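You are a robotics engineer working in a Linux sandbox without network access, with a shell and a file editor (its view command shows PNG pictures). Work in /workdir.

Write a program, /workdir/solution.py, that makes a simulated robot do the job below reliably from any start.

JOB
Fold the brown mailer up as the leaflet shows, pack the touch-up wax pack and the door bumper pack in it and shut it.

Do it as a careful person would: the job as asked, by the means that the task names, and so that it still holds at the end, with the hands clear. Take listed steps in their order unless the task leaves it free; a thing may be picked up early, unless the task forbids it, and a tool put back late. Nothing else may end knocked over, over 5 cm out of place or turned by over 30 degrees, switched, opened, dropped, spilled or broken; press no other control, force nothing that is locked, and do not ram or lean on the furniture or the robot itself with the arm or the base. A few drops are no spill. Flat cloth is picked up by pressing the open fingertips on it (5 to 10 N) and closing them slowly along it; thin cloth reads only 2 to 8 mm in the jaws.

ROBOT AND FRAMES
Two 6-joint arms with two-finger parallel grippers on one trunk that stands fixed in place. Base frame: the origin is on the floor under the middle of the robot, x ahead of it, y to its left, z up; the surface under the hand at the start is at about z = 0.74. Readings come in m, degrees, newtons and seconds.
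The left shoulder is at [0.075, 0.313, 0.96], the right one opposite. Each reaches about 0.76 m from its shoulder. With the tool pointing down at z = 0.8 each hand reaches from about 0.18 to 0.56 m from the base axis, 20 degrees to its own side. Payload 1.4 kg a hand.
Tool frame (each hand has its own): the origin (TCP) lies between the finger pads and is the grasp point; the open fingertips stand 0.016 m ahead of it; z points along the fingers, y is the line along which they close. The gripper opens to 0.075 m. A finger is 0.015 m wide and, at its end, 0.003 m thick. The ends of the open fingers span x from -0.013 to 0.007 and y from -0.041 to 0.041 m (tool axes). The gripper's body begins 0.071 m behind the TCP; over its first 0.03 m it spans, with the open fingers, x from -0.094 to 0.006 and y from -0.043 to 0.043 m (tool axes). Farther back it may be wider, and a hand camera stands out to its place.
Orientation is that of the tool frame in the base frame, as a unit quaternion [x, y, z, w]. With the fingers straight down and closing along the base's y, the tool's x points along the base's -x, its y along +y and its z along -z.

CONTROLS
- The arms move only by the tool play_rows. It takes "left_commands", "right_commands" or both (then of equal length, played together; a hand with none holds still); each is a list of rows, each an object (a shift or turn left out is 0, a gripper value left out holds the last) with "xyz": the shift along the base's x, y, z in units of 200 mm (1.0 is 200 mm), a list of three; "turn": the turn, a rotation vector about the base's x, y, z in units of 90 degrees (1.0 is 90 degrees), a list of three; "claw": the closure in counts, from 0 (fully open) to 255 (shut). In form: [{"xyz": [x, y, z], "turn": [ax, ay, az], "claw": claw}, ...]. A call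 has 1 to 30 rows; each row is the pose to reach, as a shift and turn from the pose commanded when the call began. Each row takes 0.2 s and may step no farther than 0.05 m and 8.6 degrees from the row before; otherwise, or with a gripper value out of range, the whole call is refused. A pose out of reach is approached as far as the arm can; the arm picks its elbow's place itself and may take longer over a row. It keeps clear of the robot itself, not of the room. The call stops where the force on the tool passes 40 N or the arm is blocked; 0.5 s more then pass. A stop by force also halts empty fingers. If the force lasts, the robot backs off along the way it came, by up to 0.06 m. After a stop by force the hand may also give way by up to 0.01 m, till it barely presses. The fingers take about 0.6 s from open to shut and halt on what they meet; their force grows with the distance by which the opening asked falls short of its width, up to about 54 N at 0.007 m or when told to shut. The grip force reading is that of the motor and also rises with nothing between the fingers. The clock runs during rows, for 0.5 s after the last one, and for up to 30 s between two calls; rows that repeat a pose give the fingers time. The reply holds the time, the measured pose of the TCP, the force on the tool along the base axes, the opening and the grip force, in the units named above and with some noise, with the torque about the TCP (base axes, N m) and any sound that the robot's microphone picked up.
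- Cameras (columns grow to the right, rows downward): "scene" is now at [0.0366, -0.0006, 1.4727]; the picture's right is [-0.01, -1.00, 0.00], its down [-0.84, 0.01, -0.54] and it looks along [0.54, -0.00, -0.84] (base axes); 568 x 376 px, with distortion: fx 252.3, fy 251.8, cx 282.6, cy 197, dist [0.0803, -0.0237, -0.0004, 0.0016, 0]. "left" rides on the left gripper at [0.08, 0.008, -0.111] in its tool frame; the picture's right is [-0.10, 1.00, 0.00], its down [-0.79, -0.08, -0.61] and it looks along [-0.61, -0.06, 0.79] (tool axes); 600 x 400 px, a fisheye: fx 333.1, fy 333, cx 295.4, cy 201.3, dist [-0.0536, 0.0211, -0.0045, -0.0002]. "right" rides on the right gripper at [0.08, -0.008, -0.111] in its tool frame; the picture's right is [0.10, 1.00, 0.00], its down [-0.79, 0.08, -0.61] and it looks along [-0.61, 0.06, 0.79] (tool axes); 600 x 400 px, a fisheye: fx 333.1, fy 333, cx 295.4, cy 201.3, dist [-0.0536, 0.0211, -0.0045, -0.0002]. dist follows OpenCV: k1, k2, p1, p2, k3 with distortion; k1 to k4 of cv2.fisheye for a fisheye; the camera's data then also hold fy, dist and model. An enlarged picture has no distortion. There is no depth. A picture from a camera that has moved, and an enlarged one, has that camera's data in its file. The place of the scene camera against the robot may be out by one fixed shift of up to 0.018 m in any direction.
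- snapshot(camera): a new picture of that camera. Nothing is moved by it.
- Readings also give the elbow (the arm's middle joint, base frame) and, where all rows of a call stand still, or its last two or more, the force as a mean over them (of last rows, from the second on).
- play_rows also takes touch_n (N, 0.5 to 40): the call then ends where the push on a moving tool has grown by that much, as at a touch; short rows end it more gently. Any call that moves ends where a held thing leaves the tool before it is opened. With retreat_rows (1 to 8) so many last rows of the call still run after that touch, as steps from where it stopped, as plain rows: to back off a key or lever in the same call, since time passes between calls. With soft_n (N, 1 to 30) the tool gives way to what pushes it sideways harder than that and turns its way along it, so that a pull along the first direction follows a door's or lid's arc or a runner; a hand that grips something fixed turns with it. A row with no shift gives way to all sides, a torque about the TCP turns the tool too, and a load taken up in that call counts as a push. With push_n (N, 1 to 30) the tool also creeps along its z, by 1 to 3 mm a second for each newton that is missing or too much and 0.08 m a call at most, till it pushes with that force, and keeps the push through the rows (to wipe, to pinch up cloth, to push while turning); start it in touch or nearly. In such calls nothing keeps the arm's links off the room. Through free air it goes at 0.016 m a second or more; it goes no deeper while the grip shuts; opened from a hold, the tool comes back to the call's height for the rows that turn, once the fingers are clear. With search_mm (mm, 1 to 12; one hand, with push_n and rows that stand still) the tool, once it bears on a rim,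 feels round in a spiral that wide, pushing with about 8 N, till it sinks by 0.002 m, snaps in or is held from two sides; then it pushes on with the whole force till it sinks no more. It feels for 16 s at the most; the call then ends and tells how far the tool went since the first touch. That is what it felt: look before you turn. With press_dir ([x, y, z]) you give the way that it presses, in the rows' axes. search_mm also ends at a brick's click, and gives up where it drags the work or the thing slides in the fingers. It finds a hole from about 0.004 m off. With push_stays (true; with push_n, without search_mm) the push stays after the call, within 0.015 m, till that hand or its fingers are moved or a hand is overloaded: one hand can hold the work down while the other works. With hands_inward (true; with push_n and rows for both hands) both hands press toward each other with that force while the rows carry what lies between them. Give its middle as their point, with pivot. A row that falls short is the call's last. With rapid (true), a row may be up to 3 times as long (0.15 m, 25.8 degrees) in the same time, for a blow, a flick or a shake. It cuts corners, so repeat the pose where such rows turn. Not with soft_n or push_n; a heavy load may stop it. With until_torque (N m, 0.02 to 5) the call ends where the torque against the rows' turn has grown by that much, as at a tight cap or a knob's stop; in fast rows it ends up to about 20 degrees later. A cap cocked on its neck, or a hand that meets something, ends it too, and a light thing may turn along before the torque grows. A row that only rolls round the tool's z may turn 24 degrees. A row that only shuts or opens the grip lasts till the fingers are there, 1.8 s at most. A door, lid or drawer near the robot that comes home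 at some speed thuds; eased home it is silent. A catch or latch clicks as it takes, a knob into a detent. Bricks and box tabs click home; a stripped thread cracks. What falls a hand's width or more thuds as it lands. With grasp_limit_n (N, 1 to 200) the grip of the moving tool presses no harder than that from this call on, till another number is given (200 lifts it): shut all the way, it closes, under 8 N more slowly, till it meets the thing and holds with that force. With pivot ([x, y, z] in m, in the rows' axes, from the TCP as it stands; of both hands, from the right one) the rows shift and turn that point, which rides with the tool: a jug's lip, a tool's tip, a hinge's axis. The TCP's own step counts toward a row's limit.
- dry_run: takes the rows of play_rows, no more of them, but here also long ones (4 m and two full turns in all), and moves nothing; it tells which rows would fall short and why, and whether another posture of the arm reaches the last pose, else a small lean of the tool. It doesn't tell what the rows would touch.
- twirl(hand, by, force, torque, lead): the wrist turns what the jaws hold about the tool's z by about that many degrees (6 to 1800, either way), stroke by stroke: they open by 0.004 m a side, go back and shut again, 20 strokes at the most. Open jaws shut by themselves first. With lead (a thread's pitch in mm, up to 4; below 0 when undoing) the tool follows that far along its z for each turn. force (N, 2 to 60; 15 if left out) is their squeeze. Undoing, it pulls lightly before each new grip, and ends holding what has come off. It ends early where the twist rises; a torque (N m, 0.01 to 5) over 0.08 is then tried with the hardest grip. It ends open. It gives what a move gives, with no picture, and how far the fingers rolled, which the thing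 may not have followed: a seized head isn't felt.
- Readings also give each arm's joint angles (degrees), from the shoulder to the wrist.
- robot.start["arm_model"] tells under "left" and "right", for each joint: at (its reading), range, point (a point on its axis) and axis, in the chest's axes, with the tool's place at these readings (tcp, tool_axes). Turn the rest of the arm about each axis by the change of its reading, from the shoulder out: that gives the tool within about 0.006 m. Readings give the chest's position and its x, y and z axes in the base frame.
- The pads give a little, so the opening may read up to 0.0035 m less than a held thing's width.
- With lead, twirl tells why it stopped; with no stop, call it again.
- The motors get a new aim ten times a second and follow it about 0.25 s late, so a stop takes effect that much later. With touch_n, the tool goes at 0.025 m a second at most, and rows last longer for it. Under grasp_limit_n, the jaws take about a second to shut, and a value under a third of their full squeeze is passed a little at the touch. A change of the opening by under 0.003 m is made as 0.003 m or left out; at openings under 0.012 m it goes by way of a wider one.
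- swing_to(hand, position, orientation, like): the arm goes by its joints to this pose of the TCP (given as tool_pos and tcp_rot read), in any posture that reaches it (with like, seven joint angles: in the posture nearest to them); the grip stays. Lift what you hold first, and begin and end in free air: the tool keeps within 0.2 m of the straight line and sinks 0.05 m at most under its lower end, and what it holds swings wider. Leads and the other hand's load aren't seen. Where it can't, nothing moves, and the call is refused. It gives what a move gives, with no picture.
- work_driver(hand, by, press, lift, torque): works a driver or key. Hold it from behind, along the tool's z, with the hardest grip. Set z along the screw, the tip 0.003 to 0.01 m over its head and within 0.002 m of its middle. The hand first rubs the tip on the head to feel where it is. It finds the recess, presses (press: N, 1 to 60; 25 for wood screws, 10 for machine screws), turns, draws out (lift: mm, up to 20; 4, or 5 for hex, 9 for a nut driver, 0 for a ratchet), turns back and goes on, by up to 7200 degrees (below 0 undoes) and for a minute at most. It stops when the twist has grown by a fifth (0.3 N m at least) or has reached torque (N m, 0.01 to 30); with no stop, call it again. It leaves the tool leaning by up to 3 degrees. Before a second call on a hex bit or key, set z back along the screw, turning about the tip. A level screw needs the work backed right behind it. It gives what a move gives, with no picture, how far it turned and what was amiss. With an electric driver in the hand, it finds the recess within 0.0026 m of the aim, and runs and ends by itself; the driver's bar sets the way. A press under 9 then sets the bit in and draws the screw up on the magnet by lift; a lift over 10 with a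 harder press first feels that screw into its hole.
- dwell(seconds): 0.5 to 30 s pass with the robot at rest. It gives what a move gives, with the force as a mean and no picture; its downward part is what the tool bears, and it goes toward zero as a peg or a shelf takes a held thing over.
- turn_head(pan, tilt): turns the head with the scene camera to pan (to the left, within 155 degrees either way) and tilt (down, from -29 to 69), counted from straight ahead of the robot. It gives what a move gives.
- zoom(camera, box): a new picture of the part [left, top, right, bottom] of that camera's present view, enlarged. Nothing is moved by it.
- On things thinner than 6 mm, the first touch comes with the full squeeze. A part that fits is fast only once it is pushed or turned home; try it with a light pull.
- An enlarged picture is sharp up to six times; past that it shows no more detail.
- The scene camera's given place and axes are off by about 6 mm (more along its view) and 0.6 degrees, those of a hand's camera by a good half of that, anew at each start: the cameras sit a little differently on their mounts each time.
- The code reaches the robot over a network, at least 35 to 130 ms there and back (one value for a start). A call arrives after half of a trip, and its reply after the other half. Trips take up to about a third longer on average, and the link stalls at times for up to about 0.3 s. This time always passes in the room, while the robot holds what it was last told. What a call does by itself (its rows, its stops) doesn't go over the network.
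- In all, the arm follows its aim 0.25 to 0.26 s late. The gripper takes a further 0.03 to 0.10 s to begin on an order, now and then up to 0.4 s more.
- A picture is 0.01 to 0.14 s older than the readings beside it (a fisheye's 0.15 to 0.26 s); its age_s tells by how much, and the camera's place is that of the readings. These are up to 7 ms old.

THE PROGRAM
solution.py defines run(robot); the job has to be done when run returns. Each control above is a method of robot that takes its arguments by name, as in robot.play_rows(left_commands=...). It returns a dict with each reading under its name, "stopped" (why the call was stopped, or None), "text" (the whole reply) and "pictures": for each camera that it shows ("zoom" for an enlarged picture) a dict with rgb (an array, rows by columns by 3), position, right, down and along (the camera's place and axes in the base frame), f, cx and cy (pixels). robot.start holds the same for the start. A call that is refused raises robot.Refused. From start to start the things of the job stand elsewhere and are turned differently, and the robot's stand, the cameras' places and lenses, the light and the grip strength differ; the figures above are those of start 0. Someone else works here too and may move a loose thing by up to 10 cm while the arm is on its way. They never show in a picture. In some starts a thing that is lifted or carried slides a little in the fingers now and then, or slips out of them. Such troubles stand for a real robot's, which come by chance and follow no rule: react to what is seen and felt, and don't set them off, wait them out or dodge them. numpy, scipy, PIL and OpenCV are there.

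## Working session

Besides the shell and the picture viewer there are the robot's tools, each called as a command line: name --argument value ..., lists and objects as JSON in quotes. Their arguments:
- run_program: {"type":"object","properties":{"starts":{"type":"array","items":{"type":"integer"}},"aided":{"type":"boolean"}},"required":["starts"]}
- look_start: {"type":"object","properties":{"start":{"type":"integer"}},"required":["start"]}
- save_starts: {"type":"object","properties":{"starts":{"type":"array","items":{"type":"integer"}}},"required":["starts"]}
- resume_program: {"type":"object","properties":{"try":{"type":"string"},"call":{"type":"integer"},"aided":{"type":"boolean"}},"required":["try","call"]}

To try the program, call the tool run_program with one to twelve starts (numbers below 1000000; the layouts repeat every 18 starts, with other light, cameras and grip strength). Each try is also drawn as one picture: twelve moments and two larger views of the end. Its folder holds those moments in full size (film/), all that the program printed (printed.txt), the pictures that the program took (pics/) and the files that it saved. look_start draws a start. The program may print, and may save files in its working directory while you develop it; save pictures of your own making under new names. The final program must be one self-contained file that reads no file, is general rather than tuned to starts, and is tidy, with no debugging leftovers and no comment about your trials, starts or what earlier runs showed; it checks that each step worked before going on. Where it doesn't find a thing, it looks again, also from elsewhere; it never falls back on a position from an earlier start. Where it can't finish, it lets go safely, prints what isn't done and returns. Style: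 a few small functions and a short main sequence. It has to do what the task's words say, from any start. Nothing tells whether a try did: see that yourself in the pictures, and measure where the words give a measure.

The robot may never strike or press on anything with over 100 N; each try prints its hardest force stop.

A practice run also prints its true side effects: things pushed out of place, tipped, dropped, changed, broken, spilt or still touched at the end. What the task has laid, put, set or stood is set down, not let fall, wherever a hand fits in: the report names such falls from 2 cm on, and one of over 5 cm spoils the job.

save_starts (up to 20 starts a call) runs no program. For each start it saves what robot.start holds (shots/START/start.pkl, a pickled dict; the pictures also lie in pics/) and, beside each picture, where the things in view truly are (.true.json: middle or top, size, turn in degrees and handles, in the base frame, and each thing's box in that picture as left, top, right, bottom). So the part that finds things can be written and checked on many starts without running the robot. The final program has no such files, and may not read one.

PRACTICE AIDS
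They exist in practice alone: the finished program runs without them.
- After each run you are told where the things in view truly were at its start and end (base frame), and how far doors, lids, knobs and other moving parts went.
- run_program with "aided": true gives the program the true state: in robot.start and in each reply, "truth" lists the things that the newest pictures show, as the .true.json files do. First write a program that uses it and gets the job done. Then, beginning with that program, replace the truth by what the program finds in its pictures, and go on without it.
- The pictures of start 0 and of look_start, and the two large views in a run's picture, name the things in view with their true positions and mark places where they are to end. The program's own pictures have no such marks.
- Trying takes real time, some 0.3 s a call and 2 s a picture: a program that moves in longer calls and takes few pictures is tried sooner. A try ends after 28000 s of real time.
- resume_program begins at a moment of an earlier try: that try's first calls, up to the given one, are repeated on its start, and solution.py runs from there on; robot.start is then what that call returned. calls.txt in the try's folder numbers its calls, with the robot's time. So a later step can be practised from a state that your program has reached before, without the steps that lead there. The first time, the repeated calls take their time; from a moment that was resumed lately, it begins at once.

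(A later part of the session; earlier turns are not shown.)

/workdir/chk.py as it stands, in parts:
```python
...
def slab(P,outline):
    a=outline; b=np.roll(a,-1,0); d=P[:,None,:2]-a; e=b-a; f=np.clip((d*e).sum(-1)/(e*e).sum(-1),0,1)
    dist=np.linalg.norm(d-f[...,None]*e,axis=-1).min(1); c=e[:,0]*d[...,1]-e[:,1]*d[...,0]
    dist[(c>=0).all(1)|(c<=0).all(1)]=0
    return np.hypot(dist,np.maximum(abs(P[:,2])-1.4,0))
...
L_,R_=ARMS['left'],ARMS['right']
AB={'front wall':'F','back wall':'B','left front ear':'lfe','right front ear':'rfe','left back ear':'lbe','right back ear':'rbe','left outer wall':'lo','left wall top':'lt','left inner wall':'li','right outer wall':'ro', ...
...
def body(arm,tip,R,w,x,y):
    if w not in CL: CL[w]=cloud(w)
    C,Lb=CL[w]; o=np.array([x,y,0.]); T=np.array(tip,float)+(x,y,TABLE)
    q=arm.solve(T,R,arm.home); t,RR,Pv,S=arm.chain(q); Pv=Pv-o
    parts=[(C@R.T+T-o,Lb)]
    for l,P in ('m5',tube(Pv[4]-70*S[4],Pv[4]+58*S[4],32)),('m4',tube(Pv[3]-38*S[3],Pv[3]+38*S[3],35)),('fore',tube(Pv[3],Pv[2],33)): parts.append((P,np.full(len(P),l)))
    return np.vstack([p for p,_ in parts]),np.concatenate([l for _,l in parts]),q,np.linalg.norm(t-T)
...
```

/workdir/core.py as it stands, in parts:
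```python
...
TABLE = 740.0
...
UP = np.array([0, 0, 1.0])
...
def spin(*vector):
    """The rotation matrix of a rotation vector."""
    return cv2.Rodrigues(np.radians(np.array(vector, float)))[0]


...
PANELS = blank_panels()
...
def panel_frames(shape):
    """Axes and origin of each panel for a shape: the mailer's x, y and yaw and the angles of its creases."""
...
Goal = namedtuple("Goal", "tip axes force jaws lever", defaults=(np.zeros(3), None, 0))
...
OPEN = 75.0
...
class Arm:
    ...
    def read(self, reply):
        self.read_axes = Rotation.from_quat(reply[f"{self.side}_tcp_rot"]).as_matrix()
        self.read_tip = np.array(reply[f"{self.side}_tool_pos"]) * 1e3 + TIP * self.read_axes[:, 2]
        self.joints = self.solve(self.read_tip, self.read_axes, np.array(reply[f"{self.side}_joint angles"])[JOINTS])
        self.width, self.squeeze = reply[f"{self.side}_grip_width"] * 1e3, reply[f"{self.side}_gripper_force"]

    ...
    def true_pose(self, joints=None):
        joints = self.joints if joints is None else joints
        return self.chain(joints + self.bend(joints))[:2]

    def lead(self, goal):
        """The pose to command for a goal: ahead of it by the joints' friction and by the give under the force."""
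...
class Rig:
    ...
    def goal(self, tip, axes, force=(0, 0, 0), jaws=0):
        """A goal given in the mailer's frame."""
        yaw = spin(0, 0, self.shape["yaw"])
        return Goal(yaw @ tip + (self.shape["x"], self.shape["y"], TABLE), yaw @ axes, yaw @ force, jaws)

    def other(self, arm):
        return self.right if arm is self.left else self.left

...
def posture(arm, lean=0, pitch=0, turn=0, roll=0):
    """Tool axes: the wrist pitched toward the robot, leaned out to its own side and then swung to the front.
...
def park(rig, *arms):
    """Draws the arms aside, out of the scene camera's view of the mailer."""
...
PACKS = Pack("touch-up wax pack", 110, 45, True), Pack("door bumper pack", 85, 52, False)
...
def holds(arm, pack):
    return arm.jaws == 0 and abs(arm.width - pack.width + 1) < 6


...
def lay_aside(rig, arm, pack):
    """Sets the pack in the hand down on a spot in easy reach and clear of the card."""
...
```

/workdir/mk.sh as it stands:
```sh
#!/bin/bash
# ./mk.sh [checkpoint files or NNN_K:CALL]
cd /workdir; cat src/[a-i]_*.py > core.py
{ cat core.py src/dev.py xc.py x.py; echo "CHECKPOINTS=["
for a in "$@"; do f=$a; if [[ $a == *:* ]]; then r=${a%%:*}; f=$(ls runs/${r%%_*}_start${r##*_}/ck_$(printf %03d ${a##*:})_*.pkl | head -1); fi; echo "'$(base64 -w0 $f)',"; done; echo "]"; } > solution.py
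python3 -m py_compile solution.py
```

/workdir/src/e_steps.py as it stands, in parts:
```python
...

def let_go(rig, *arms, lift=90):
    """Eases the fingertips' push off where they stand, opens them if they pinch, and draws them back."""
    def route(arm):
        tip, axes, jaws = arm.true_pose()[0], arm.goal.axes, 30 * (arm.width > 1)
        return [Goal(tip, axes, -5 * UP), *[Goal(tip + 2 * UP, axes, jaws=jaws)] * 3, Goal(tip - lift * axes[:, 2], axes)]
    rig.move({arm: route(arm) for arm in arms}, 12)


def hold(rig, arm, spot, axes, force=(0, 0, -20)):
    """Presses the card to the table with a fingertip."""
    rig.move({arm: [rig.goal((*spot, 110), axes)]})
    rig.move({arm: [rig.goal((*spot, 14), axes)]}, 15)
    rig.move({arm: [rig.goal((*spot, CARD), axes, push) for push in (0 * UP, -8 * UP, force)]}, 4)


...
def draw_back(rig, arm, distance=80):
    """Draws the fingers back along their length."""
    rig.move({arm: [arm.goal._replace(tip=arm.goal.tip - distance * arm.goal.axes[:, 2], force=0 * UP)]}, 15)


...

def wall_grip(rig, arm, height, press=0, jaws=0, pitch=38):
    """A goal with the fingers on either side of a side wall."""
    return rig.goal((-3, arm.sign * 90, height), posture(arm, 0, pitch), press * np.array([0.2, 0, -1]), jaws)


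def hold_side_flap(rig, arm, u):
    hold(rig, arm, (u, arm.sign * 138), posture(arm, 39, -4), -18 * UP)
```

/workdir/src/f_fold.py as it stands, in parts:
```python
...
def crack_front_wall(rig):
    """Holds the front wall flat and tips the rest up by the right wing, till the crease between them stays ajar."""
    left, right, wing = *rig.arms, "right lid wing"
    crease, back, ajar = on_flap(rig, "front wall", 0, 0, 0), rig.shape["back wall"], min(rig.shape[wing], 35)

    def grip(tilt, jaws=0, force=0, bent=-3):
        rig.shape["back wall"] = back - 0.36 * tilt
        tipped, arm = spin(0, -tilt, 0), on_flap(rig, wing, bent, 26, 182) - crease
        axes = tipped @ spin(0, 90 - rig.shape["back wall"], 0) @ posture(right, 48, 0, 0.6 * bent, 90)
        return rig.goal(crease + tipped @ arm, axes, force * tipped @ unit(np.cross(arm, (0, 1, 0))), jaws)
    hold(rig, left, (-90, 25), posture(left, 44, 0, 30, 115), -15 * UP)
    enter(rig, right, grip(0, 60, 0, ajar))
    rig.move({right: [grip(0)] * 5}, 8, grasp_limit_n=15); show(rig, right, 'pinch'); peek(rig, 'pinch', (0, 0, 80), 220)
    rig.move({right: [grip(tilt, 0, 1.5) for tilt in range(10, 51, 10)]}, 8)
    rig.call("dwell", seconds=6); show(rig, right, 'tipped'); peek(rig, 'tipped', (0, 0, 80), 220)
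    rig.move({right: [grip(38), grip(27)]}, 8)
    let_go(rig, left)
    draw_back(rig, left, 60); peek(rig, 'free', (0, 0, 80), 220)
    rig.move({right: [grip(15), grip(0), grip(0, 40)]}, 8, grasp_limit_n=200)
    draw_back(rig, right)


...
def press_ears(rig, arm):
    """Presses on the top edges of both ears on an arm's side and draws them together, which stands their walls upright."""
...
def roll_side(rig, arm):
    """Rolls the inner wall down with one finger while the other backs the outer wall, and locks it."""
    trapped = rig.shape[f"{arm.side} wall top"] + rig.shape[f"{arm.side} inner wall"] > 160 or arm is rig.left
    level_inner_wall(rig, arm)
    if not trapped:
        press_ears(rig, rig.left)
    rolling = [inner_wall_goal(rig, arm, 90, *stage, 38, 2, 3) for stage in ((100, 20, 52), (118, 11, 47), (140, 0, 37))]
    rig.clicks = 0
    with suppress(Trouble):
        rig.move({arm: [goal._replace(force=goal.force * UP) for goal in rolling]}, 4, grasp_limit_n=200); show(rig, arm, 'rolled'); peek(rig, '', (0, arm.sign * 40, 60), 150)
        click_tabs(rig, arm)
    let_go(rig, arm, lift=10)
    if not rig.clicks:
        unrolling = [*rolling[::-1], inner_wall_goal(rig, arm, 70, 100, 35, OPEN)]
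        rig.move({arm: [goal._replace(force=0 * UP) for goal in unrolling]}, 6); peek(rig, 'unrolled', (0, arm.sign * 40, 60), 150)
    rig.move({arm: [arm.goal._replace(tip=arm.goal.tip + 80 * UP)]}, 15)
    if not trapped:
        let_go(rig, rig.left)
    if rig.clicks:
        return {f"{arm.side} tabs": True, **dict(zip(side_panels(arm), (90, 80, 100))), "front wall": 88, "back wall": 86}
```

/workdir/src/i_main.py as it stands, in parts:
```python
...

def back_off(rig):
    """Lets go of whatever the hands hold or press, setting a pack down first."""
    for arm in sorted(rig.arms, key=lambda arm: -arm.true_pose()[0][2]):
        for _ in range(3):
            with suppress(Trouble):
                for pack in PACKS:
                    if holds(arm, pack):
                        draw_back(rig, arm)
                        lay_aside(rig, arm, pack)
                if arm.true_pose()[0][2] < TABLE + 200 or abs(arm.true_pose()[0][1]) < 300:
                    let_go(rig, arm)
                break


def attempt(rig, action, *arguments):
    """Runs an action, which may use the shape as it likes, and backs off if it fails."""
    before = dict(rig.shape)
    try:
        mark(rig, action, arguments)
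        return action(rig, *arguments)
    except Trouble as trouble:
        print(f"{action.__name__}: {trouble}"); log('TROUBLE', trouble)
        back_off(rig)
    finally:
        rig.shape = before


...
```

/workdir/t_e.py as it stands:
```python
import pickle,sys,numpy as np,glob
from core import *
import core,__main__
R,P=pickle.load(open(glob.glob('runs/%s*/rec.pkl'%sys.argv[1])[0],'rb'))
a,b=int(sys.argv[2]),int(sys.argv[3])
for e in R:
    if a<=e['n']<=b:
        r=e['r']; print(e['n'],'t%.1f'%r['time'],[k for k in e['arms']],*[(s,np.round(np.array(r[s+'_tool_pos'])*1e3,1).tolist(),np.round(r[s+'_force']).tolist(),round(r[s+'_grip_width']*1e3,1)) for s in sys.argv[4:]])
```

```bash
cd /workdir; awk '/== 317_roll/,/== 347/' runs/107_start4/log.txt | cut -c1-200| grep -v " f[0-9]\.[0-9] l tip"; awk '/== 340_roll/,/== 395/' runs/107_start9/log.txt | cut -c1-200| grep -v " f[0-9]\.[0-9] l tip"
```

```text
== 317_roll_side_l
328 level TRUE 417 0 2  F=87.9 B=88.9 lfe=90 rfe=90 lbe=90 rbe=90 lo=90.4 lt=68.3 li=15.9 ro=89.6 rt=80.5 ri=98.8
330 rolled l tip 19.9 77.6 39.8 err 0.9 -1.8 0.7 rot -0.6 -0.3 0.0 F -5 3 4 w 36.5
331  TRUE 417 0 2  F=87.9 B=88.8 lfe=90 rfe=90 lbe=90 lo=90.4 lt=99.6 li=39.1 ro=89.6 rt=80.5 ri=98.8
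333 down l tip 34.8 78.8 36.1 err 8.8 -10.7 16.1 rot -4.8 -3.3 0.3 F -6 1 17 w 12.5
334  TRUE 430 -12 2  F=88.0 B=88.8 lfe=90 rfe=90 lbe=90 lo=89.4 lt=73.2 li=99.7 ro=89.6 rt=80.5 ri=98.8
335 (10, 14, -4) g40 l tip 34.9 79.3 36.9 err 8.9 -7.1 11.9 rot -2.7 -3.6 0.6 F -0 -3 8 w 11.8
336  TRUE 430 -12 2 tilt 1 z 743.0 F=88.0 B=88.8 lfe=90 rfe=90 lbe=90 lo=89.5 lt=71.3 li=103.1 ro=89.6 rt=80.5 ri=98.8
337 (10, 0, -4) g39 l tip 34.9 79.4 36.8 err 8.9 -7.0 11.8 rot -2.7 -3.4 0.6 F -1 -2 9 w 11.8
338  TRUE 430 -12 2 tilt 1 z 744.0 F=88.0 B=88.8 lfe=90 rfe=90 lbe=90 lo=89.5 lt=71.2 li=103.5 ro=89.6 rt=80.5 ri=98.8
339 (17, 0, 9) g58 l tip 34.7 78.9 34.6 err 8.7 -17.4 9.6 rot -7.0 -2.8 0.2 F -4 3 16 w 8.7
340  TRUE 432 -13 2  F=87.7 B=88.8 lfe=90 rfe=90 lbe=90 lo=90.4 lt=74.1 li=106.1 ro=89.6 rt=80.5 ri=98.8
341 play_rows stopped in row 2 (left hand): the force on the tool passed its limit at 40 N (the readings are from after the stop); the commanded pose is now the measured one ['heard: click, click', 's
347 SV 432 -11 2 d(-1 -1 +0.1) F=89. B=88. lfe=90. rfe=87. lbe=85 rbe=84/90 lo=90. lt=80/92 li=100 ro=90. rt=80. ri=100. rw=13. ag 0.20
== 347_carry_box
== 340_roll_side_l
351 level TRUE 412 -16 -5  F=90.7 B=87.7 lfe=90 rfe=90 lbe=90 rbe=90 lo=90.4 lt=76.1 li=14.6 ro=89.6 rt=88.3 ri=91.1 L=3
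353 rolled l tip 17.3 77.8 39.0 err -1.7 -1.6 -0.1 rot -0.5 0.4 -0.3 F -2 2 4 w 37.5
354  TRUE 412 -16 -5  F=90.7 B=88.0 lfe=90 rfe=90 lbe=90 lo=90.4 lt=99.0 li=41.1 ro=89.6 rt=88.3 ri=91.1 L=3
356 play_rows stopped in row 11 (left hand): the held thing left the tool; the commanded pose is now the measured one ['stopped in row 11 (left hand): the held thing left the tool; the commanded pose 
357 play_rows stopped in row 20 (left hand): the force on the tool passed its limit at 52 N (the readings are from after the stop); the commanded pose is now the measured one ['stopped in row 20 (left
360 unrolled TRUE 423 -22 -5  F=90.7 B=87.7 lfe=90 rfe=90 lbe=90 rbe=90 lo=89.6 lt=70.6 li=104.6 ro=89.6 rt=88.3 ri=91.1 L=3
365 SV 419 -4 -2 d(-1 +1 +0.7) F=90. B=88. lfe=88. rfe=87. lbe=87. rbe=85/90 lo=89. lt=69. li=109/105 ro=90. rt=80/88 ri=100/91 L=2. rw=13. ag 0.15
== 365_roll_side_l
375 level TRUE 423 -21 -5  F=90.7 B=87.7 lfe=89 rfe=90 lbe=88 rbe=90 lo=77.5 lt=44.1 li=77.0 ro=89.6 rt=88.3 ri=91.1 L=3
377 rolled l tip 13.6 79.5 33.7 err -5.4 0.2 -5.4 rot 0.0 1.2 -0.4 F -3 2 1 w 36.1
378  TRUE 420 -22 -4  F=90.7 B=88.2 lfe=89 rfe=90 lbe=89 lo=87.5 lt=65.0 li=84.7 ro=89.6 rt=88.3 ri=91.1 L=4
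380 down l tip 21.2 88.0 21.2 err -4.8 -1.5 1.2 rot -0.5 0.6 -0.5 F -5 1 19 w 14.6
381  TRUE 425 -22 -7  F=90.7 B=88.2 lfe=90 rfe=90 lbe=90 lo=89.8 lt=70.2 li=107.7 ro=89.6 rt=88.3 ri=91.1 L=4
382 (10, 14, -4) g0 l tip 21.5 88.3 22.9 err -4.5 1.9 1.8 rot 1.3 0.3 -0.5 F -2 -2 12 w 14.6
383  TRUE 425 -22 -7 tilt 2 z 745.0 F=90.7 B=88.2 lfe=90 rfe=90 lbe=90 lo=89.8 lt=70.1 li=107.7 ro=89.6 rt=88.3 ri=91.1 L=3
384 (10, 0, -4) g52 l tip 21.9 88.2 22.7 err -4.1 1.8 1.5 rot 0.8 0.4 -0.4 F -2 -0 10 w 8.4
385  TRUE 427 -25 -5 tilt 2 z 745.0 F=90.7 B=87.7 lfe=90 rfe=90 lbe=90 lo=89.9 lt=72.8 li=107.4 ro=89.6 rt=88.3 ri=91.1 L=4
386 (17, 0, 9) g54 l tip 24.9 82.0 18.9 err -1.1 -14.4 -2.2 rot -6.5 0.9 0.1 F -4 7 19 w 9.2
387  TRUE 433 -29 -5  F=90.7 B=87.7 lfe=90 rfe=90 lbe=90 lo=90.4 lt=75.6 li=104.6 ro=89.6 rt=88.3 ri=91.1 L=3
388 play_rows None ['heard: click, click']
388 (18, 14, 4) g0 l tip 23.7 88.1 17.9 err -2.3 -4.4 -3.2 rot -2.0 0.6 -0.3 F 2 -3 14 w 13.7
389  TRUE 429 -25 -7 tilt 1 z 743.0 F=90.7 B=89.3 lfe=90 rfe=90 lbe=90 lo=89.6 lt=90.8 li=89.6 ro=89.6 rt=88.3 ri=91.1 L=3
395 SV 422 -2 -4 d(-2 +1 +0.9) F=88. B=88. lfe=88. rfe=87. lbe=87. rbe=85/90 lo=90. lt=80/90 li=100/90 ro=90. rt=80/88 ri=100/91 L=4. rw=13. ag 0.11 0.11
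== 395_carry_box
```

```bash
cd /workdir; awk '/== 127_slide/,0' runs/107_start8/log.txt | cut -c1-220; for k in 3 4 5 6 9 10 11 14; do awk '/== .*_crack/{p=1} p&&/pinch|tipped/{printf "%s | ", $0} p&&/SV/{print; exit}' runs/107_start$k/log.txt | cut -c1-300; done
```

```text
== 127_slide
132 SV 403 0 -8 d(-1 -0 +0.2) B=79. lbe=0. rbe=0. L=-0. rw=32. ag 0.26
== 132_crack_front_wall
138 pinch r tip 82.2 -109.6 125.5 err 0.0 -1.4 1.4 rot -0.0 -0.0 0.0 F 0 1 0 w 24.5
140 tipped r tip -21.7 -121.8 198.3 err 5.5 -13.5 -7.5 rot -2.4 0.1 -2.4 F 5 -3 -0 w 2.8
147 SV 396 -6 3 d(-0 -0 +0.4) B=81. lfe=0. rfe=0. lbe=0. rbe=0. rt=0. ri=0. L=-2. rw=10. ag 0.26
== 147_slide
152 SV 407 -0 -8 d(-0 +0 -0.1) B=80. lfe=0. rfe=0. lbe=0. rbe=0. L=-2. rw=11. ag 0.25
== 152_crack_front_wall
158 pinch r tip 83.8 -109.2 125.4 err 1.2 -1.0 1.4 rot -0.0 -0.1 -0.0 F -8 -0 0 w 26.7
160 tipped r tip -28.1 -116.2 196.7 err -1.3 -7.9 -9.2 rot -1.9 1.2 -1.5 F 5 -2 -1 w 2.5
167 SV 395 -7 -2 d(-1 +0 +0.3) F=15. B=78. lfe=0. rfe=0. lbe=0. L=-2. rw=10/5 ag 0.25
== 167_slide
172 SV 407 -1 -8 d(-0 +0 -0.0) F=15. B=77. lfe=0. rfe=0. lbe=0. L=-1. rw=9/5 ag 0.24
== 172_crack_front_wall
178 pinch r tip 88.0 -108.4 124.1 err 1.0 -0.2 1.0 rot 0.0 -0.2 0.2 F -7 0 -0 w 34.1
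180 tipped r tip -30.5 -107.5 205.2 err -8.0 0.8 -2.2 rot -0.1 2.1 0.6 F 3 0 0 w 0.0
187 SV 411 -6 -5 d(-0 +0 +0.1) F=12. B=69. lfe=0. rfe=0. L=-1. rw=11/7 ag 0.24
== 187_slide
192 SV 411 -1 -9 d(-0 +0 -0.3) F=12. B=69. lfe=0. rfe=0. L=-1. rw=11/7 ag 0.25
== 192_crack_front_wall
198 pinch r tip 104.5 -109.4 119.4 err 0.6 -1.1 1.9 rot -0.3 0.0 -0.1 F -0 1 0 w 26.7
200 tipped r tip -14.6 -107.2 209.1 err -9.4 1.1 -2.6 rot 0.1 2.2 0.7 F 3 0 1 w 0.0
205 play_rows None ['right hand out of reach, approached as far as the arm can: row 5 (row 5: joint 4 at its end (1 is at the shoulder); short by 0.014 m and 0.0 degrees)']
TROUBLE a move was cut short (out of reach)
206 play_rows None ['right hand out of reach, approached as far as the arm can: row 5 (row 5: joint 4 at its end (1 is at the shoulder); short by 0.011 m and 1.0 degrees)']
207 play_rows None ['right hand out of reach, approached as far as the arm can: row 5 (row 5: joint 4 at its end (1 is at the shoulder); short by 0.009 m and 1.0 degrees)']
208 play_rows None ['right hand out of reach, approached as far as the arm can: row 5 (row 5: joint 4 at its end (1 is at the shoulder); short by 0.011 m and 1.0 degrees)']
212 SV 411 -3 -8 d(-1 -0 -0.6) F=13. B=71. rfe=0. L=-2. rw=12/6 ag 0.26
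GAVE UP the front wall stays unfolded
139 pinch r tip 80.2 -109.5 126.6 err 0.1 -1.2 2.1 rot 0.0 -0.2 0.0 F -9 -0 0 w 19.4 | 141 tipped r tip -26.0 -112.8 201.4 err 3.2 -4.5 -3.5 rot -0.9 -0.5 -0.5 F 4 -2 -0 w 2.5 | 148 SV 388 -10 1 d(+0 +0 +0.4) F=22. B=75 lfe=0. L=4 rw=14/10 ag 0.21
129 pinch r tip 83.3 -109.3 124.6 err 0.6 -1.0 0.6 rot -0.1 0.0 -0.0 F -6 -0 0 w 23.6 | 131 tipped r tip -27.0 -113.7 200.0 err -0.3 -5.4 -6.0 rot -1.1 0.4 -0.9 F 5 -0 -0 w 2.7 | 138 SV 388 -8 5 d(+0 +0 -0.2) F=22. B=80 lfe=0. L=-1 rw=13. ag 0.23
141 pinch r tip 83.2 -109.9 126.6 err 1.7 -1.7 2.3 rot 0.0 -0.1 -0.2 F 3 0 1 w 24.0 | 143 tipped r tip -28.0 -113.8 199.5 err -0.1 -5.5 -6.0 rot -1.3 0.5 -1.0 F 5 -2 -1 w 2.6 | 150 SV 385 -8 4 d(-1 +0 -0.2) F=23. B=80. lfe=0. lbe=0. rbe=0. L=-1. rw=13/10 ag 0.22
133 pinch r tip 77.4 -109.8 125.7 err -0.9 -1.5 0.8 rot -0.1 0.0 0.1 F -4 0 0 w 23.8 | 135 tipped r tip -28.9 -116.0 198.7 err 2.0 -7.7 -5.6 rot -1.4 -0.2 -0.7 F 6 -2 -1 w 3.1 | 142 SV 375 -11 4 d(-1 +1 +0.0) F=22. B=74 lfe=0. rt=0. L=4 rw=14/11 ag 0.23
142 pinch r tip 80.2 -109.4 125.6 err -0.2 -1.1 1.1 rot 0.1 0.2 -0.1 F -7 -1 1 w 18.5 | 144 tipped r tip -26.6 -113.7 201.6 err 2.3 -5.5 -3.5 rot -0.7 -0.5 -0.6 F 5 -1 -0 w 2.5 | 151 SV 386 -12 2 d(-1 +1 +0.8) F=21/26 B=75. lfe=0. lbe=0. rbe=0. L=2. rw=14/10 ag 0.20
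141 pinch r tip 82.5 -109.4 126.9 err 1.0 -1.2 2.6 rot -0.1 -0.2 -0.1 F -5 0 0 w 27.1 | 143 tipped r tip -30.0 -118.2 195.7 err -2.1 -10.0 -9.8 rot -1.9 1.3 -1.3 F 5 -1 -1 w 2.6 | 150 SV 395 -6 2 d(+0 +0 -0.9) F=21. B=79. lfe=0. lbe=0. rbe=0. L=-2. rw=6. ag 0.22
139 pinch r tip 78.2 -109.7 126.8 err 0.7 -1.4 1.9 rot 0.1 -0.1 0.1 F 2 -1 0 w 15.4 | 141 tipped r tip -28.5 -113.1 201.0 err 3.1 -4.8 -3.0 rot -0.9 -0.2 -0.9 F 4 -1 1 w 2.7 | 148 SV 377 -12 3 d(+1 +1 -0.1) F=23. B=73. lfe=0. rbe=0. L=4. rw=12/8 ag 0.25
140 pinch r tip 83.5 -109.2 126.0 err 0.4 -0.9 2.0 rot -0.2 -0.0 -0.1 F 2 1 0 w 18.6 | 142 tipped r tip -26.5 -112.0 201.9 err -0.2 -3.8 -4.2 rot -0.9 -0.1 -0.5 F 5 0 0 w 2.6 | 149 SV 388 -9 0 d(-0 +0 -0.0) F=23. B=78. lfe=0. lbe=0. rbe=0. L=-0. rw=12. ag 0.25
```

View /workdir/runs/107_start8/film.png

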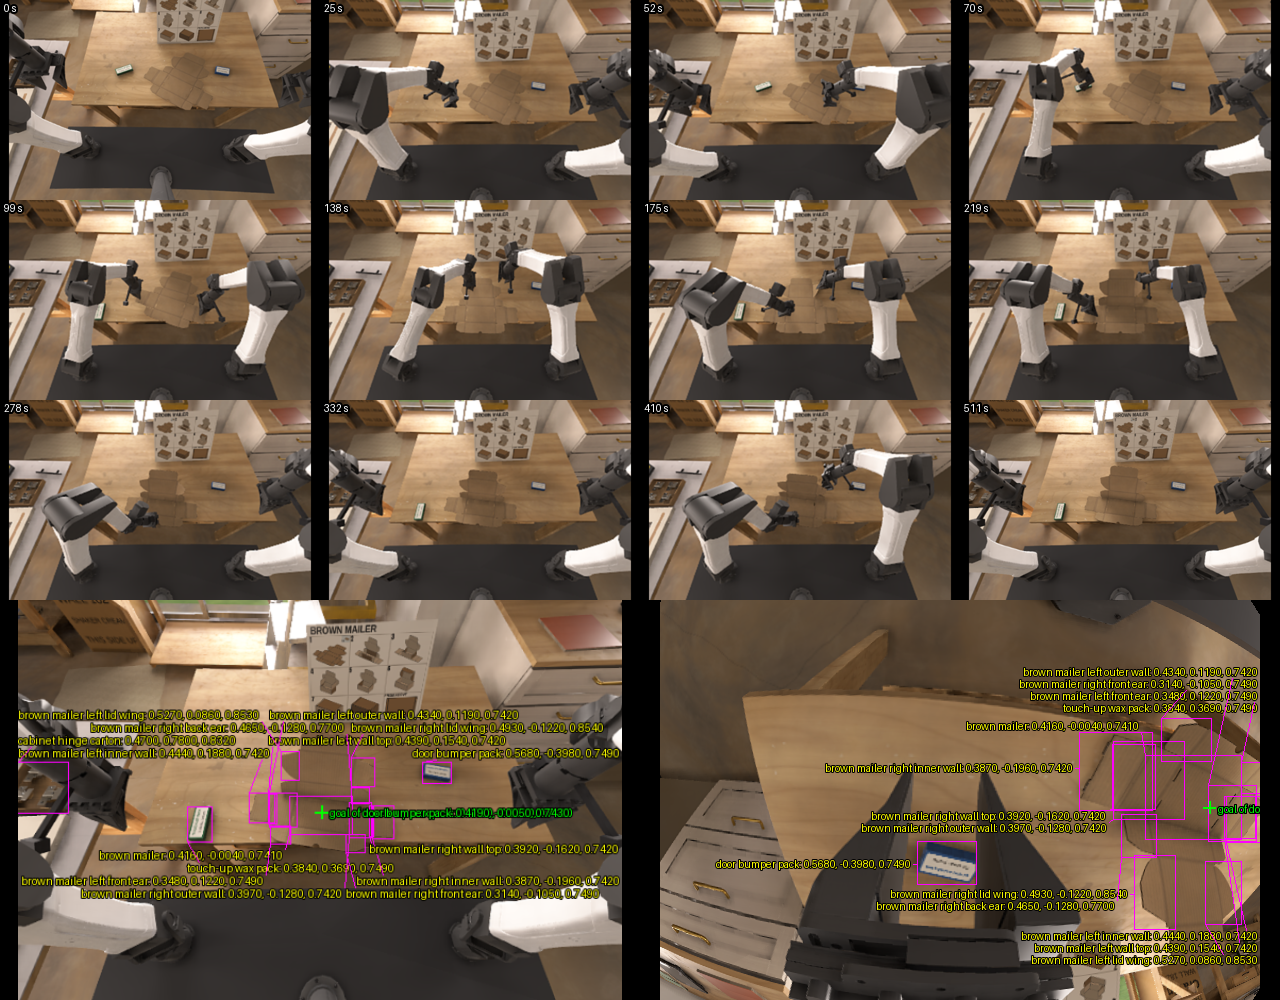

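```bash
cd /workdir; cat chk.py | cut -c1-260
```

```text
"""design aid: clearance of the gripper to the panels"""
from core import *
import pickle
ZS=[16,8,-8,-11,-31,-43,-49,-52,-57]; XS=[-5,-12,-25,-28,-45,-60,-80,-92,-92]; TS=[2.3,3.5,6,7,15,20,23,24,24]
def cloud(w):
    P=[];L=[]
    for z in np.r_[np.arange(16,-10,-2.),np.arange(-10,-72,-4.)]:
        x0=np.interp(-z,-np.array(ZS),XS); t=np.interp(-z,-np.array(ZS),TS)
        for s in (1,-1):
            for x in np.linspace(x0,6.5,int((6.5-x0)/3)+2):
                for y in np.linspace(0,t,int(t/3)+2):
                    if y in(0,t) or x in(x0,6.5) or z==16: P.append((x,s*(w/2+y),z)); L.append(('tip' if z>6 else 'fin')+('' if w<5 else '+-'[s<0]))
    def box(x0,x1,y0,y1,z0,z1,l):
        for x in np.linspace(x0,x1,int((x1-x0)/5)+2):
            for y in np.linspace(y0,y1,int((y1-y0)/5)+2):
                for z in np.linspace(z0,z1,int((z1-z0)/5)+2):
                    if x in(x0,x1) or y in(y0,y1) or z in(z0,z1): P.append((x,y,z)); L.append(l)
    box(-94,6,-43,43,-88,-71,'rail'); box(-74,-14,-30,30,-150,-88,'wrist'); box(-14,95,-16,16,-125,-101,'cam')
    return np.array(P)-(0,0,16),np.array(L)
CL={}
def slab(P,outline):
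    a=outline; b=np.roll(a,-1,0); d=P[:,None,:2]-a; e=b-a; f=np.clip((d*e).sum(-1)/(e*e).sum(-1),0,1)
    dist=np.linalg.norm(d-f[...,None]*e,axis=-1).min(1); c=e[:,0]*d[...,1]-e[:,1]*d[...,0]
    dist[(c>=0).all(1)|(c<=0).all(1)]=0
    return np.hypot(dist,np.maximum(abs(P[:,2])-1.4,0))
ck=pickle.load(open('runs/011_start15/ck_cal.pkl','rb')); ARMS={}
for st in ck['arms']:
    A=Arm.__new__(Arm); A.__dict__.update(st); A.offsets=np.zeros(6); ARMS[A.side]=A
L_,R_=ARMS['left'],ARMS['right']
AB={'front wall':'F','back wall':'B','left front ear':'lfe','right front ear':'rfe','left back ear':'lbe','right back ear':'rbe','left outer wall':'lo','left wall top':'lt','left inner wall':'li','right outer wall':'ro','right wall top':'rt','right inner wall'
def tube(a,b,r):
    d=unit(b-a); e=unit(np.cross(d,(.3,.5,.8))); f=np.cross(d,e); n=int(np.linalg.norm(b-a)/8)+2
    ring=np.array([cos(t)*e+sin(t)*f for t in range(0,360,15)])
    return np.vstack([p+r*ring for p in np.linspace(a,b,n)]+[p+r*k*ring for p in (a,b) for k in (.3,.65)])
def body(arm,tip,R,w,x,y):
    if w not in CL: CL[w]=cloud(w)
    C,Lb=CL[w]; o=np.array([x,y,0.]); T=np.array(tip,float)+(x,y,TABLE)
    q=arm.solve(T,R,arm.home); t,RR,Pv,S=arm.chain(q); Pv=Pv-o
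    parts=[(C@R.T+T-o,Lb)]
    for l,P in ('m5',tube(Pv[4]-70*S[4],Pv[4]+58*S[4],32)),('m4',tube(Pv[3]-38*S[3],Pv[3]+38*S[3],35)),('fore',tube(Pv[3],Pv[2],33)): parts.append((P,np.full(len(P),l)))
    return np.vstack([p for p,_ in parts]),np.concatenate([l for _,l in parts]),q,np.linalg.norm(t-T)
def check(tag,arm,tip,R,w=0,x=385,y=0,near=8,other=None,f=(0,0,0),**ang):
    shape=dict(x=0,y=0,yaw=0,**{k:ang.get(v,0) for k,v in AB.items()})
    P,Lb,q,miss=body(arm,tip,R,w,x,y); out=[]
    for n,(ax,o) in panel_frames(shape).items():
        d=slab((P-o)@ax,PANELS[n].outline)
        s=' '.join('%s%.0f'%(l,d[Lb==l].min()) for l in sorted(set(Lb[d<near])))
        if s: out.append(AB[n]+':'+s)
    if other:
        from scipy.spatial import cKDTree
        Q,Lq,_,_=body(*other,x,y); d,k=cKDTree(Q).query(P); i=d.argmin(); out.append('OTHER %s-%s %.0f'%(Lb[i],Lq[k[i]],d[i]))
    arm.aim=q; arm.drift=np.zeros(6); g=Goal(np.array(tip,float)+(x,y,TABLE),R,np.array(f,float)); c=arm.lead(g); cam=c.tip+c.axes@(95,0,-131)
    if cam[0]<200 and 760<cam[2]<890: out.append('STAND cam x%.0f z%.0f'%(cam[0],cam[2]))
    if np.linalg.norm(c.tip-g.tip)>100: out.append('LEAD %.0f %.0f'%(np.linalg.norm(c.tip-g.tip),np.linalg.norm(turn_between(R,c.axes))))
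    big=~np.char.startswith(Lb,'tip')&~np.char.startswith(Lb,'fin'); low=P[big,2].min()-TABLE
    m=np.minimum(q-arm.limits[:,0],arm.limits[:,1]-q); m[2]=q[2]-40
    print('%-10s'%tag,np.round(tip).astype(int),'| '+', '.join(out),'| low %.0f j%d %.0f'%(low,m.argmin()+1,m.min()),'MISS %.0f'%miss if miss>.5 else '')
def flap(name,angle,reach,along,behind=0,**ang):
    _,hinge,outward,_=PANELS[name]; sh={**dict(x=0,y=0,yaw=0),**{k:ang.get(v,0) for k,v in AB.items()},name:angle}
    axes,origin=panel_frames(sh)[name]
    return origin+axes@(hinge+reach*outward+along*abs(outward[[1,0,2]])-behind*UP)-TABLE*UP
def clear(arm,tip,R,w=0,x=385,y=0,skip=(),**ang):
    """smallest clearance (and to what), penetration proxy of skipped panels"""
    shape=dict(x=0,y=0,yaw=0,**{k:ang.get(v,0) for k,v in AB.items()})
    P,Lb,q,miss=body(arm,tip,R,w,x,y); P=P[::2]; Lb=Lb[::2]; best=(99,'')
    for n,(ax,o) in panel_frames(shape).items():
        if AB[n] in skip: continue
        loc=(P-o)@ax; k=abs(loc[:,2])<best[0]+2
        if k.any():
            d=slab(loc[k],PANELS[n].outline)
            if d.min()<best[0]: best=(d.min(),AB[n]+':'+Lb[k][d.argmin()])
    m=np.minimum(q-arm.limits[:,0],arm.limits[:,1]-q); m[2]=q[2]-40
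    if m.min()<best[0]: best=(m.min(),'j%d'%(m.argmin()+1))
    if miss>.5: best=(-99,'miss')
    return best
```

```bash
cd /workdir; cat > t_q.py <<'E'
from chk import *
from scipy.spatial import cKDTree
import fake
def test(u,v,post,x=408,yaw=-10,tilts=(30,40,50),back=80):
    out=[]
    Y=spin(0,0,yaw); R=Y@posture(L_,*post); tip=Y@(u,v,3.)
    P,Lb,q,miss=body(L_,tip,R,0,x,0); P=P-(0,0,0)
    crease=np.array([-56.6,0,TABLE+1.4])
    for tilt in tilts:
        B=back-0.36*tilt
        shape=dict.fromkeys(PANELS,0); shape.update(x=0,y=0,yaw=0); shape['back wall']=B
        Q=((P@Y)-crease)@spin(0,-tilt,0)+crease  # into the tipped frame
        Q=((P@Y)-crease)@spin(0,-tilt,0)+crease
        best=(99,'')
        for n,(ax,o) in panel_frames(shape).items():
            if n in('front wall','left front ear','right front ear'): continue
            d=slab((Q-o)@ax,PANELS[n].outline)
            if d.min()<best[0]: best=(d.min(),AB[n]+':'+Lb[d.argmin()])
        # right hand
        sh={**shape}; axes,origin=panel_frames({**sh,'right lid wing':-3})['right lid wing']; _,hinge,outward,_=PANELS['right lid wing']
        pt=origin+axes@(hinge+26*outward+182*np.array([1,0,0]))
        T=spin(0,-tilt,0); pt=crease+T@(pt-crease)-TABLE*UP
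        RR=Y@T@spin(0,90-B,0)@posture(R_,48,0,-2,90)
        Q2,Lq,_,_=body(R_,Y@pt,RR,0,x,0); d,k=cKDTree(Q2).query(P)
        out.append('%.0f %s o%.0f'%(*best,d.min()))
    L_.aim=q; L_.drift=np.zeros(6); c=L_.lead(Goal(tip+(x,0,TABLE),R,-15*UP)); cam=c.tip+c.axes@(95,0,-131)
    m=np.minimum(q-L_.limits[:,0],L_.limits[:,1]-q)
    print(u,v,post,out,'j%d %.0f'%(m.argmin()+1,m.min()),'cam',cam.round())
for u,v,post in (-90,25,(44,0,30,115)),(-72,25,(44,0,30,115)),(-72,25,(44,0,38,115)),(-72,25,(48,0,40,120)),(-72,0,(48,0,40,120)),(-72,-20,(50,0,40,120)),(-68,10,(50,0,42,120)):
    test(u,v,post)
E
python3 t_q.py
```

```text
-90 25 (44, 0, 30, 115) ['30 floor:tip o164', '30 floor:tip o154', '30 lw:m5 o146'] j3 29 cam [269. 232. 768.]
-72 25 (44, 0, 30, 115) ['12 floor:tip o153', '12 floor:tip o145', '12 floor:tip o141'] j3 33 cam [286. 228. 767.]
-72 25 (44, 0, 38, 115) ['13 floor:tip o153', '12 floor:tip o146', '12 floor:tip o140'] j3 31 cam [265. 224. 769.]
-72 25 (48, 0, 40, 120) ['13 floor:tip o162', '12 floor:tip o152', '12 floor:tip o146'] j3 27 cam [267. 225. 759.]
-72 0 (48, 0, 40, 120) ['13 floor:tip o144', '12 floor:tip o134', '12 floor:tip o126'] j3 30 cam [265. 203. 759.]
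-72 -20 (50, 0, 40, 120) ['13 floor:tip o136', '12 floor:tip o124', '12 floor:tip o115'] j3 31 cam [263. 185. 753.]
-68 10 (50, 0, 42, 120) ['9 floor:tip o152', '9 floor:tip o143', '8 floor:tip o136'] j3 28 cam [264. 210. 753.]
```

```bash
cd /workdir; python3 t_e.py 107_start10 333 344 left | cut -c1-200; python3 t_e.py 107_start10 333 344 right | cut -c1-200
```

```text
333 t748.0 ['left'] ('left', [424.8, 74.5, 789.8], [-2.0, 3.0, 4.0], 34.8)
335 t749.5 ['left'] ('left', [425.5, 74.9, 789.1], [-1.0, 3.0, 2.0], 32.6)
336 t750.4 ['left'] ('left', [425.6, 74.8, 789.1], [-2.0, 2.0, 1.0], 32.6)
337 t751.6 ['right'] ('left', [425.6, 74.9, 789.1], [-3.0, 3.0, 2.0], 32.6)
338 t752.6 ['right'] ('left', [425.6, 74.9, 789.1], [-2.0, 3.0, 2.0], 32.6)
339 t753.6 ['right'] ('left', [425.6, 74.9, 789.1], [-2.0, 2.0, 2.0], 32.6)
340 t754.5 ['left'] ('left', [425.6, 75.0, 789.1], [-2.0, 1.0, 2.0], 32.6)
341 t755.3 ['left'] ('left', [425.6, 75.0, 789.0], [-2.0, 1.0, 2.0], 32.6)
342 t756.1 ['left'] ('left', [425.6, 75.0, 789.0], [-0.0, 1.0, 3.0], 32.6)
343 t759.9 ['left', 'right'] ('left', [262.1, 429.8, 959.1], [-4.0, -2.0, -2.0], 32.4)
333 t748.0 ['left'] ('right', [358.9, -33.7, 841.4], [3.0, 2.0, -1.0], 0.0)
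335 t749.5 ['left'] ('right', [358.9, -33.7, 841.4], [3.0, 2.0, -1.0], 0.0)
336 t750.4 ['left'] ('right', [358.8, -33.7, 841.4], [3.0, 2.0, -1.0], 0.0)
337 t751.6 ['right'] ('right', [352.6, -39.6, 836.4], [2.0, 2.0, -3.0], 0.0)
338 t752.6 ['right'] ('right', [350.3, -41.5, 837.3], [-2.0, -2.0, -1.0], 0.0)
339 t753.6 ['right'] ('right', [347.2, -42.8, 838.4], [0.0, 0.0, -2.0], 0.0)
340 t754.5 ['left'] ('right', [347.3, -42.8, 838.4], [0.0, 0.0, -2.0], 0.0)
341 t755.3 ['left'] ('right', [347.3, -42.7, 838.5], [-0.0, -0.0, -2.0], 0.0)
342 t756.1 ['left'] ('right', [347.3, -42.7, 838.6], [0.0, 1.0, -1.0], 0.0)
343 t759.9 ['left', 'right'] ('right', [285.5, -425.2, 975.3], [-4.0, 2.0, -2.0], 0.0)
```

```bash
cd /workdir; python3 - <<'E'
s=open('src/f_fold.py').read()
s=s.replace("hold(rig, left, (-90, 25), posture(left, 44, 0, 30, 115), -15 * UP)","hold(rig, left, (-73, 15), posture(left, 44, 0, 36, 115), -15 * UP)")
s=s.replace('''    if not trapped:
        press_ears(rig, rig.left)
''','''    if trapped:
        park(rig, rig.other(arm))
    else:
        press_ears(rig, rig.left)
''')
open('src/f_fold.py','w').write(s)
s=open('src/e_steps.py').read()
s=s.replace('''def let_go(rig, *arms, lift=90):''','''def let_go(rig, *arms, lift=90, opening=30):''')
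s=s.replace("arm.goal.axes, 30 * (arm.width > 1)","arm.goal.axes, opening * (arm.width > 1)")
a=s.index('def wall_grip'); b=s.index('def hold_side_flap'); s=s[:a]+s[b:]
open('src/e_steps.py','w').write(s)
s=open('src/i_main.py').read()
a=s.index('def back_off'); b=s.index('def attempt')
s=s[:a]+'''def back_off(rig):
    """Lets go of whatever the hands hold or press, setting a pack down first; the higher hand makes way for the other."""
    for arm in sorted(rig.arms, key=lambda arm: -arm.true_pose()[0][2]):
        for _ in range(3):
            with suppress(Trouble):
                for pack in PACKS:
                    if holds(arm, pack):
                        draw_back(rig, arm)
                        lay_aside(rig, arm, pack)
                if arm.true_pose()[0][2] < TABLE + 200 or abs(arm.true_pose()[0][1]) < 300:
                    let_go(rig, arm, opening=OPEN)
                break
        if arm.true_pose()[0][2] > TABLE + 75:
            with suppress(Trouble):
                park(rig, arm)


'''+s[b:]
open('src/i_main.py','w').write(s)
E
./mk.sh; python3 t_d.py "(398,408,418)" "(-14,-10,-6)" crack; awk '/== 355_stow/,/== 372/' runs/107_start6/log.txt | cut -c1-170;  awk '/== 457_fold_tuck/,0' runs/107_start6/log.txt | cut -c1-210
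```

```text
crack yaws (-14, -10, -6) 398: . . . | 408: . . . | 418: . . rj4-0
== 355_stow_pack_t
  pack_in touch-up wax pack 377.0 370.2 749.0 0 4.8
  pack_in touch-up wax pack 376.2 369.2 749.0 0 3.2
  pack_in touch-up wax pack 377.7 367.2 749.0 0 3.8
360 beside l tip -10.2 368.3 8.6 err 0.7 0.3 -0.4 rot 0.2 -0.1 -0.1 F 1 -0 3 w 74.5
361 table l tip -11.1 367.9 0.1 err -0.3 -0.1 4.1 rot 0.4 0.0 -0.1 F -2 0 8 w 74.5
363 closed g13 l tip -10.5 368.1 7.1 err 0.3 0.1 1.1 rot 0.4 0.2 -0.1 F 0 0 0 w 44.1
364 carried g12 l tip -12.8 367.8 20.8 err -1.9 -0.2 -1.2 rot 0.4 0.5 -0.1 F 1 1 -4 w 44.1
365 play_rows stopped in row 9 (left hand): the held thing left the tool; the commanded pose is now the measured one ['stopped in row 9 (left hand): the held thing left t
366 carried g42 l tip -7.0 260.0 28.6 err -2.0 0.0 -1.4 rot -0.1 0.2 -0.0 F -1 2 -1 w 0.0
TROUBLE the touch-up wax pack is not in the fingers
371 SV 389 -1 -0 d(-1 +0 +0.3) F=89. B=89 lfe=91. rfe=87. lbe=85 rbe=86 lo=90. lt=80/94 li=100/85 ro=90. rt=80/93 ri=100/87 L=3 rw=12. ag 0.23
  pack_in touch-up wax pack 
== 372_stow_pack_t
== 457_fold_tuck
463 tuck held r tip 48.3 -24.7 200.4 err -1.7 -0.7 -2.9 rot -0.2 0.3 -0.1 F 1 -0 3 w 2.3
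464 twisted r tip 29.8 -27.2 182.9 err 3.7 -3.2 4.5 rot 0.6 -0.5 -0.9 F -1 -1 7 w 2.3
464  l tip 63.1 2.5 42.7 err 0.1 0.5 -3.3 rot 0.0 -0.2 0.0 F 4 -0 -1 w 0.0
470 SV 367 9 12 d(-2 -0 +0.6) F=90. B=90. lfe=91. rfe=87. lbe=85/90 rbe=86 lo=90. lt=80/94 li=100/85 ro=90. rt=80/93 ri=100/87 L=3. lw=91. rw=92. T=46 ag 0.20
== 470_shut_lid
475 steer r tip -20.5 -2.6 119.1 err 3.1 -2.6 2.0 rot -0.1 -0.3 -0.8 F -3 -1 6 w 53.8
476 steer r tip -26.9 -2.0 105.0 err -3.1 -3.8 -2.9 rot -0.4 1.0 -0.5 F -0 0 2 w 48.0
477 steer r tip -21.7 -1.2 102.5 err -1.1 -4.4 -3.7 rot -0.8 0.5 -0.6 F 0 1 2 w 44.9
478 steer r tip -25.1 -0.9 94.3 err -0.6 -5.0 -4.9 rot -0.7 0.9 -0.7 F 2 1 1 w 44.9
479 steer r tip -27.6 -0.6 87.5 err 0.4 -5.3 -4.1 rot -0.7 0.2 -0.7 F 2 2 1 w 44.9
480 steer r tip -29.6 0.3 80.5 err 1.8 -4.8 -1.8 rot -1.1 0.0 -0.8 F -2 -1 4 w 45.2
481 steer r tip -29.9 -0.3 82.4 err 7.3 -3.3 1.9 rot -0.6 -1.6 -1.0 F -1 0 -0 w 48.4
482 steer r tip -36.3 -0.3 83.6 err 5.9 -2.1 2.4 rot -0.7 -1.3 -0.5 F -2 0 4 w 53.8
483 steer r tip -40.3 -0.4 73.7 err 4.6 -1.5 0.1 rot -0.7 -1.3 -0.2 F -3 -0 4 w 56.9
484 steer r tip -42.5 -2.2 61.7 err 3.1 -2.9 -1.4 rot -0.7 -1.4 -0.1 F 1 2 8 w 56.9
489 SV 363 7 12 d(-3 -1 +0.5) F=90. B=91. lfe=91. rfe=87. lbe=85/90 rbe=86 lo=90. lt=80/94 li=100/85 ro=90. rt=80/93 ri=100/87 L=86/91 lw=91. rw=92. T=82 ag 0.24
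== 489_shut_lid
494 steer r tip -7.6 -4.6 114.2 err 17.5 -4.6 -1.4 rot -1.3 -3.5 -1.1 F 4 2 -0 w 53.8
495 steer r tip -18.3 -4.9 106.2 err 17.0 -8.1 -3.0 rot -1.7 -3.4 -1.3 F 1 -1 -1 w 48.4
496 steer r tip -26.4 -2.5 101.6 err 11.2 -8.9 -4.2 rot -1.8 -2.0 -1.2 F 3 1 -1 w 45.2
497 steer r tip -27.8 -0.0 97.3 err 11.2 -8.1 -1.3 rot -1.3 -1.8 -1.6 F 4 3 -1 w 45.2
498 steer r tip -30.3 1.0 90.3 err 11.2 -7.1 2.2 rot -0.8 -1.9 -1.8 F 0 -1 3 w 45.2
499 steer r tip -34.3 0.7 80.6 err 9.4 -6.7 4.7 rot -0.8 -1.9 -1.8 F -3 -3 5 w 45.2
500 steer r tip -32.9 0.2 80.1 err 10.7 -4.0 4.3 rot -0.5 -2.1 -1.3 F 1 2 -2 w 48.0
501 steer r tip -61.1 -8.0 63.9 err -14.7 -10.5 -14.0 rot -2.6 3.4 -0.2 F -4 -0 0 w 55.4
502 steer r tip -57.8 -6.1 64.2 err -9.9 -7.6 -7.2 rot -1.8 2.1 -0.2 F -2 -0 3 w 55.4
503 steer r tip -52.5 -4.2 62.3 err -4.9 -5.1 1.0 rot -0.8 1.0 -0.3 F -5 -1 13 w 55.0
508 SV 357 10 13 d(-3 -1 +0.3) F=90. B=91. lfe=91. rfe=87. lbe=85/90 rbe=86 lo=90. lt=80/94 li=100/85 ro=90. rt=80/93 ri=100/87 L=86/91 lw=91. rw=92. T=82 ag 0.24
== 508_shut_lid
513 steer r tip -7.5 -4.7 112.1 err 17.8 -4.7 -3.2 rot -1.7 -3.6 -1.3 F 4 1 -0 w 54.2
514 steer r tip -19.4 -3.4 107.6 err 16.4 -6.7 -2.7 rot -1.7 -3.3 -1.3 F 4 0 -2 w 48.4
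515 steer r tip -26.9 -3.1 101.2 err 11.1 -8.5 -4.6 rot -2.1 -2.1 -1.6 F 6 2 -2 w 45.2
516 steer r tip -29.2 -0.4 95.7 err 10.0 -7.9 -3.0 rot -1.5 -2.0 -1.7 F 1 -1 -1 w 45.2
517 steer r tip -30.4 1.2 90.7 err 10.4 -6.6 1.5 rot -0.8 -2.0 -1.7 F 1 -1 2 w 45.2
518 steer r tip -34.5 0.2 81.2 err 8.6 -6.7 4.5 rot -0.9 -1.7 -1.7 F 1 0 3 w 45.2
519 steer r tip -32.0 -0.6 80.5 err 11.3 -4.7 4.6 rot -0.4 -2.5 -1.4 F -0 0 -0 w 48.4
520 steer r tip -61.8 -7.4 63.5 err -15.4 -9.8 -14.4 rot -2.4 3.1 0.1 F -3 -1 -1 w 55.4
521 steer r tip -58.6 -6.4 64.1 err -10.7 -7.9 -7.1 rot -1.6 2.3 -0.1 F -6 -2 2 w 55.4
522 steer r tip -55.1 -5.7 62.3 err -7.4 -6.6 1.1 rot -1.3 1.7 -0.1 F -4 -1 14 w 55.0
527 SV 352 11 13 d(-3 -1 +0.7) F=91. B=91. lfe=91. rfe=87. lbe=85/90 rbe=86 lo=90. lt=80/94 li=100/85 ro=90. rt=80/93 ri=100/87 L=86/91 lw=91. rw=92. T=88 ag 0.22
DONE
```

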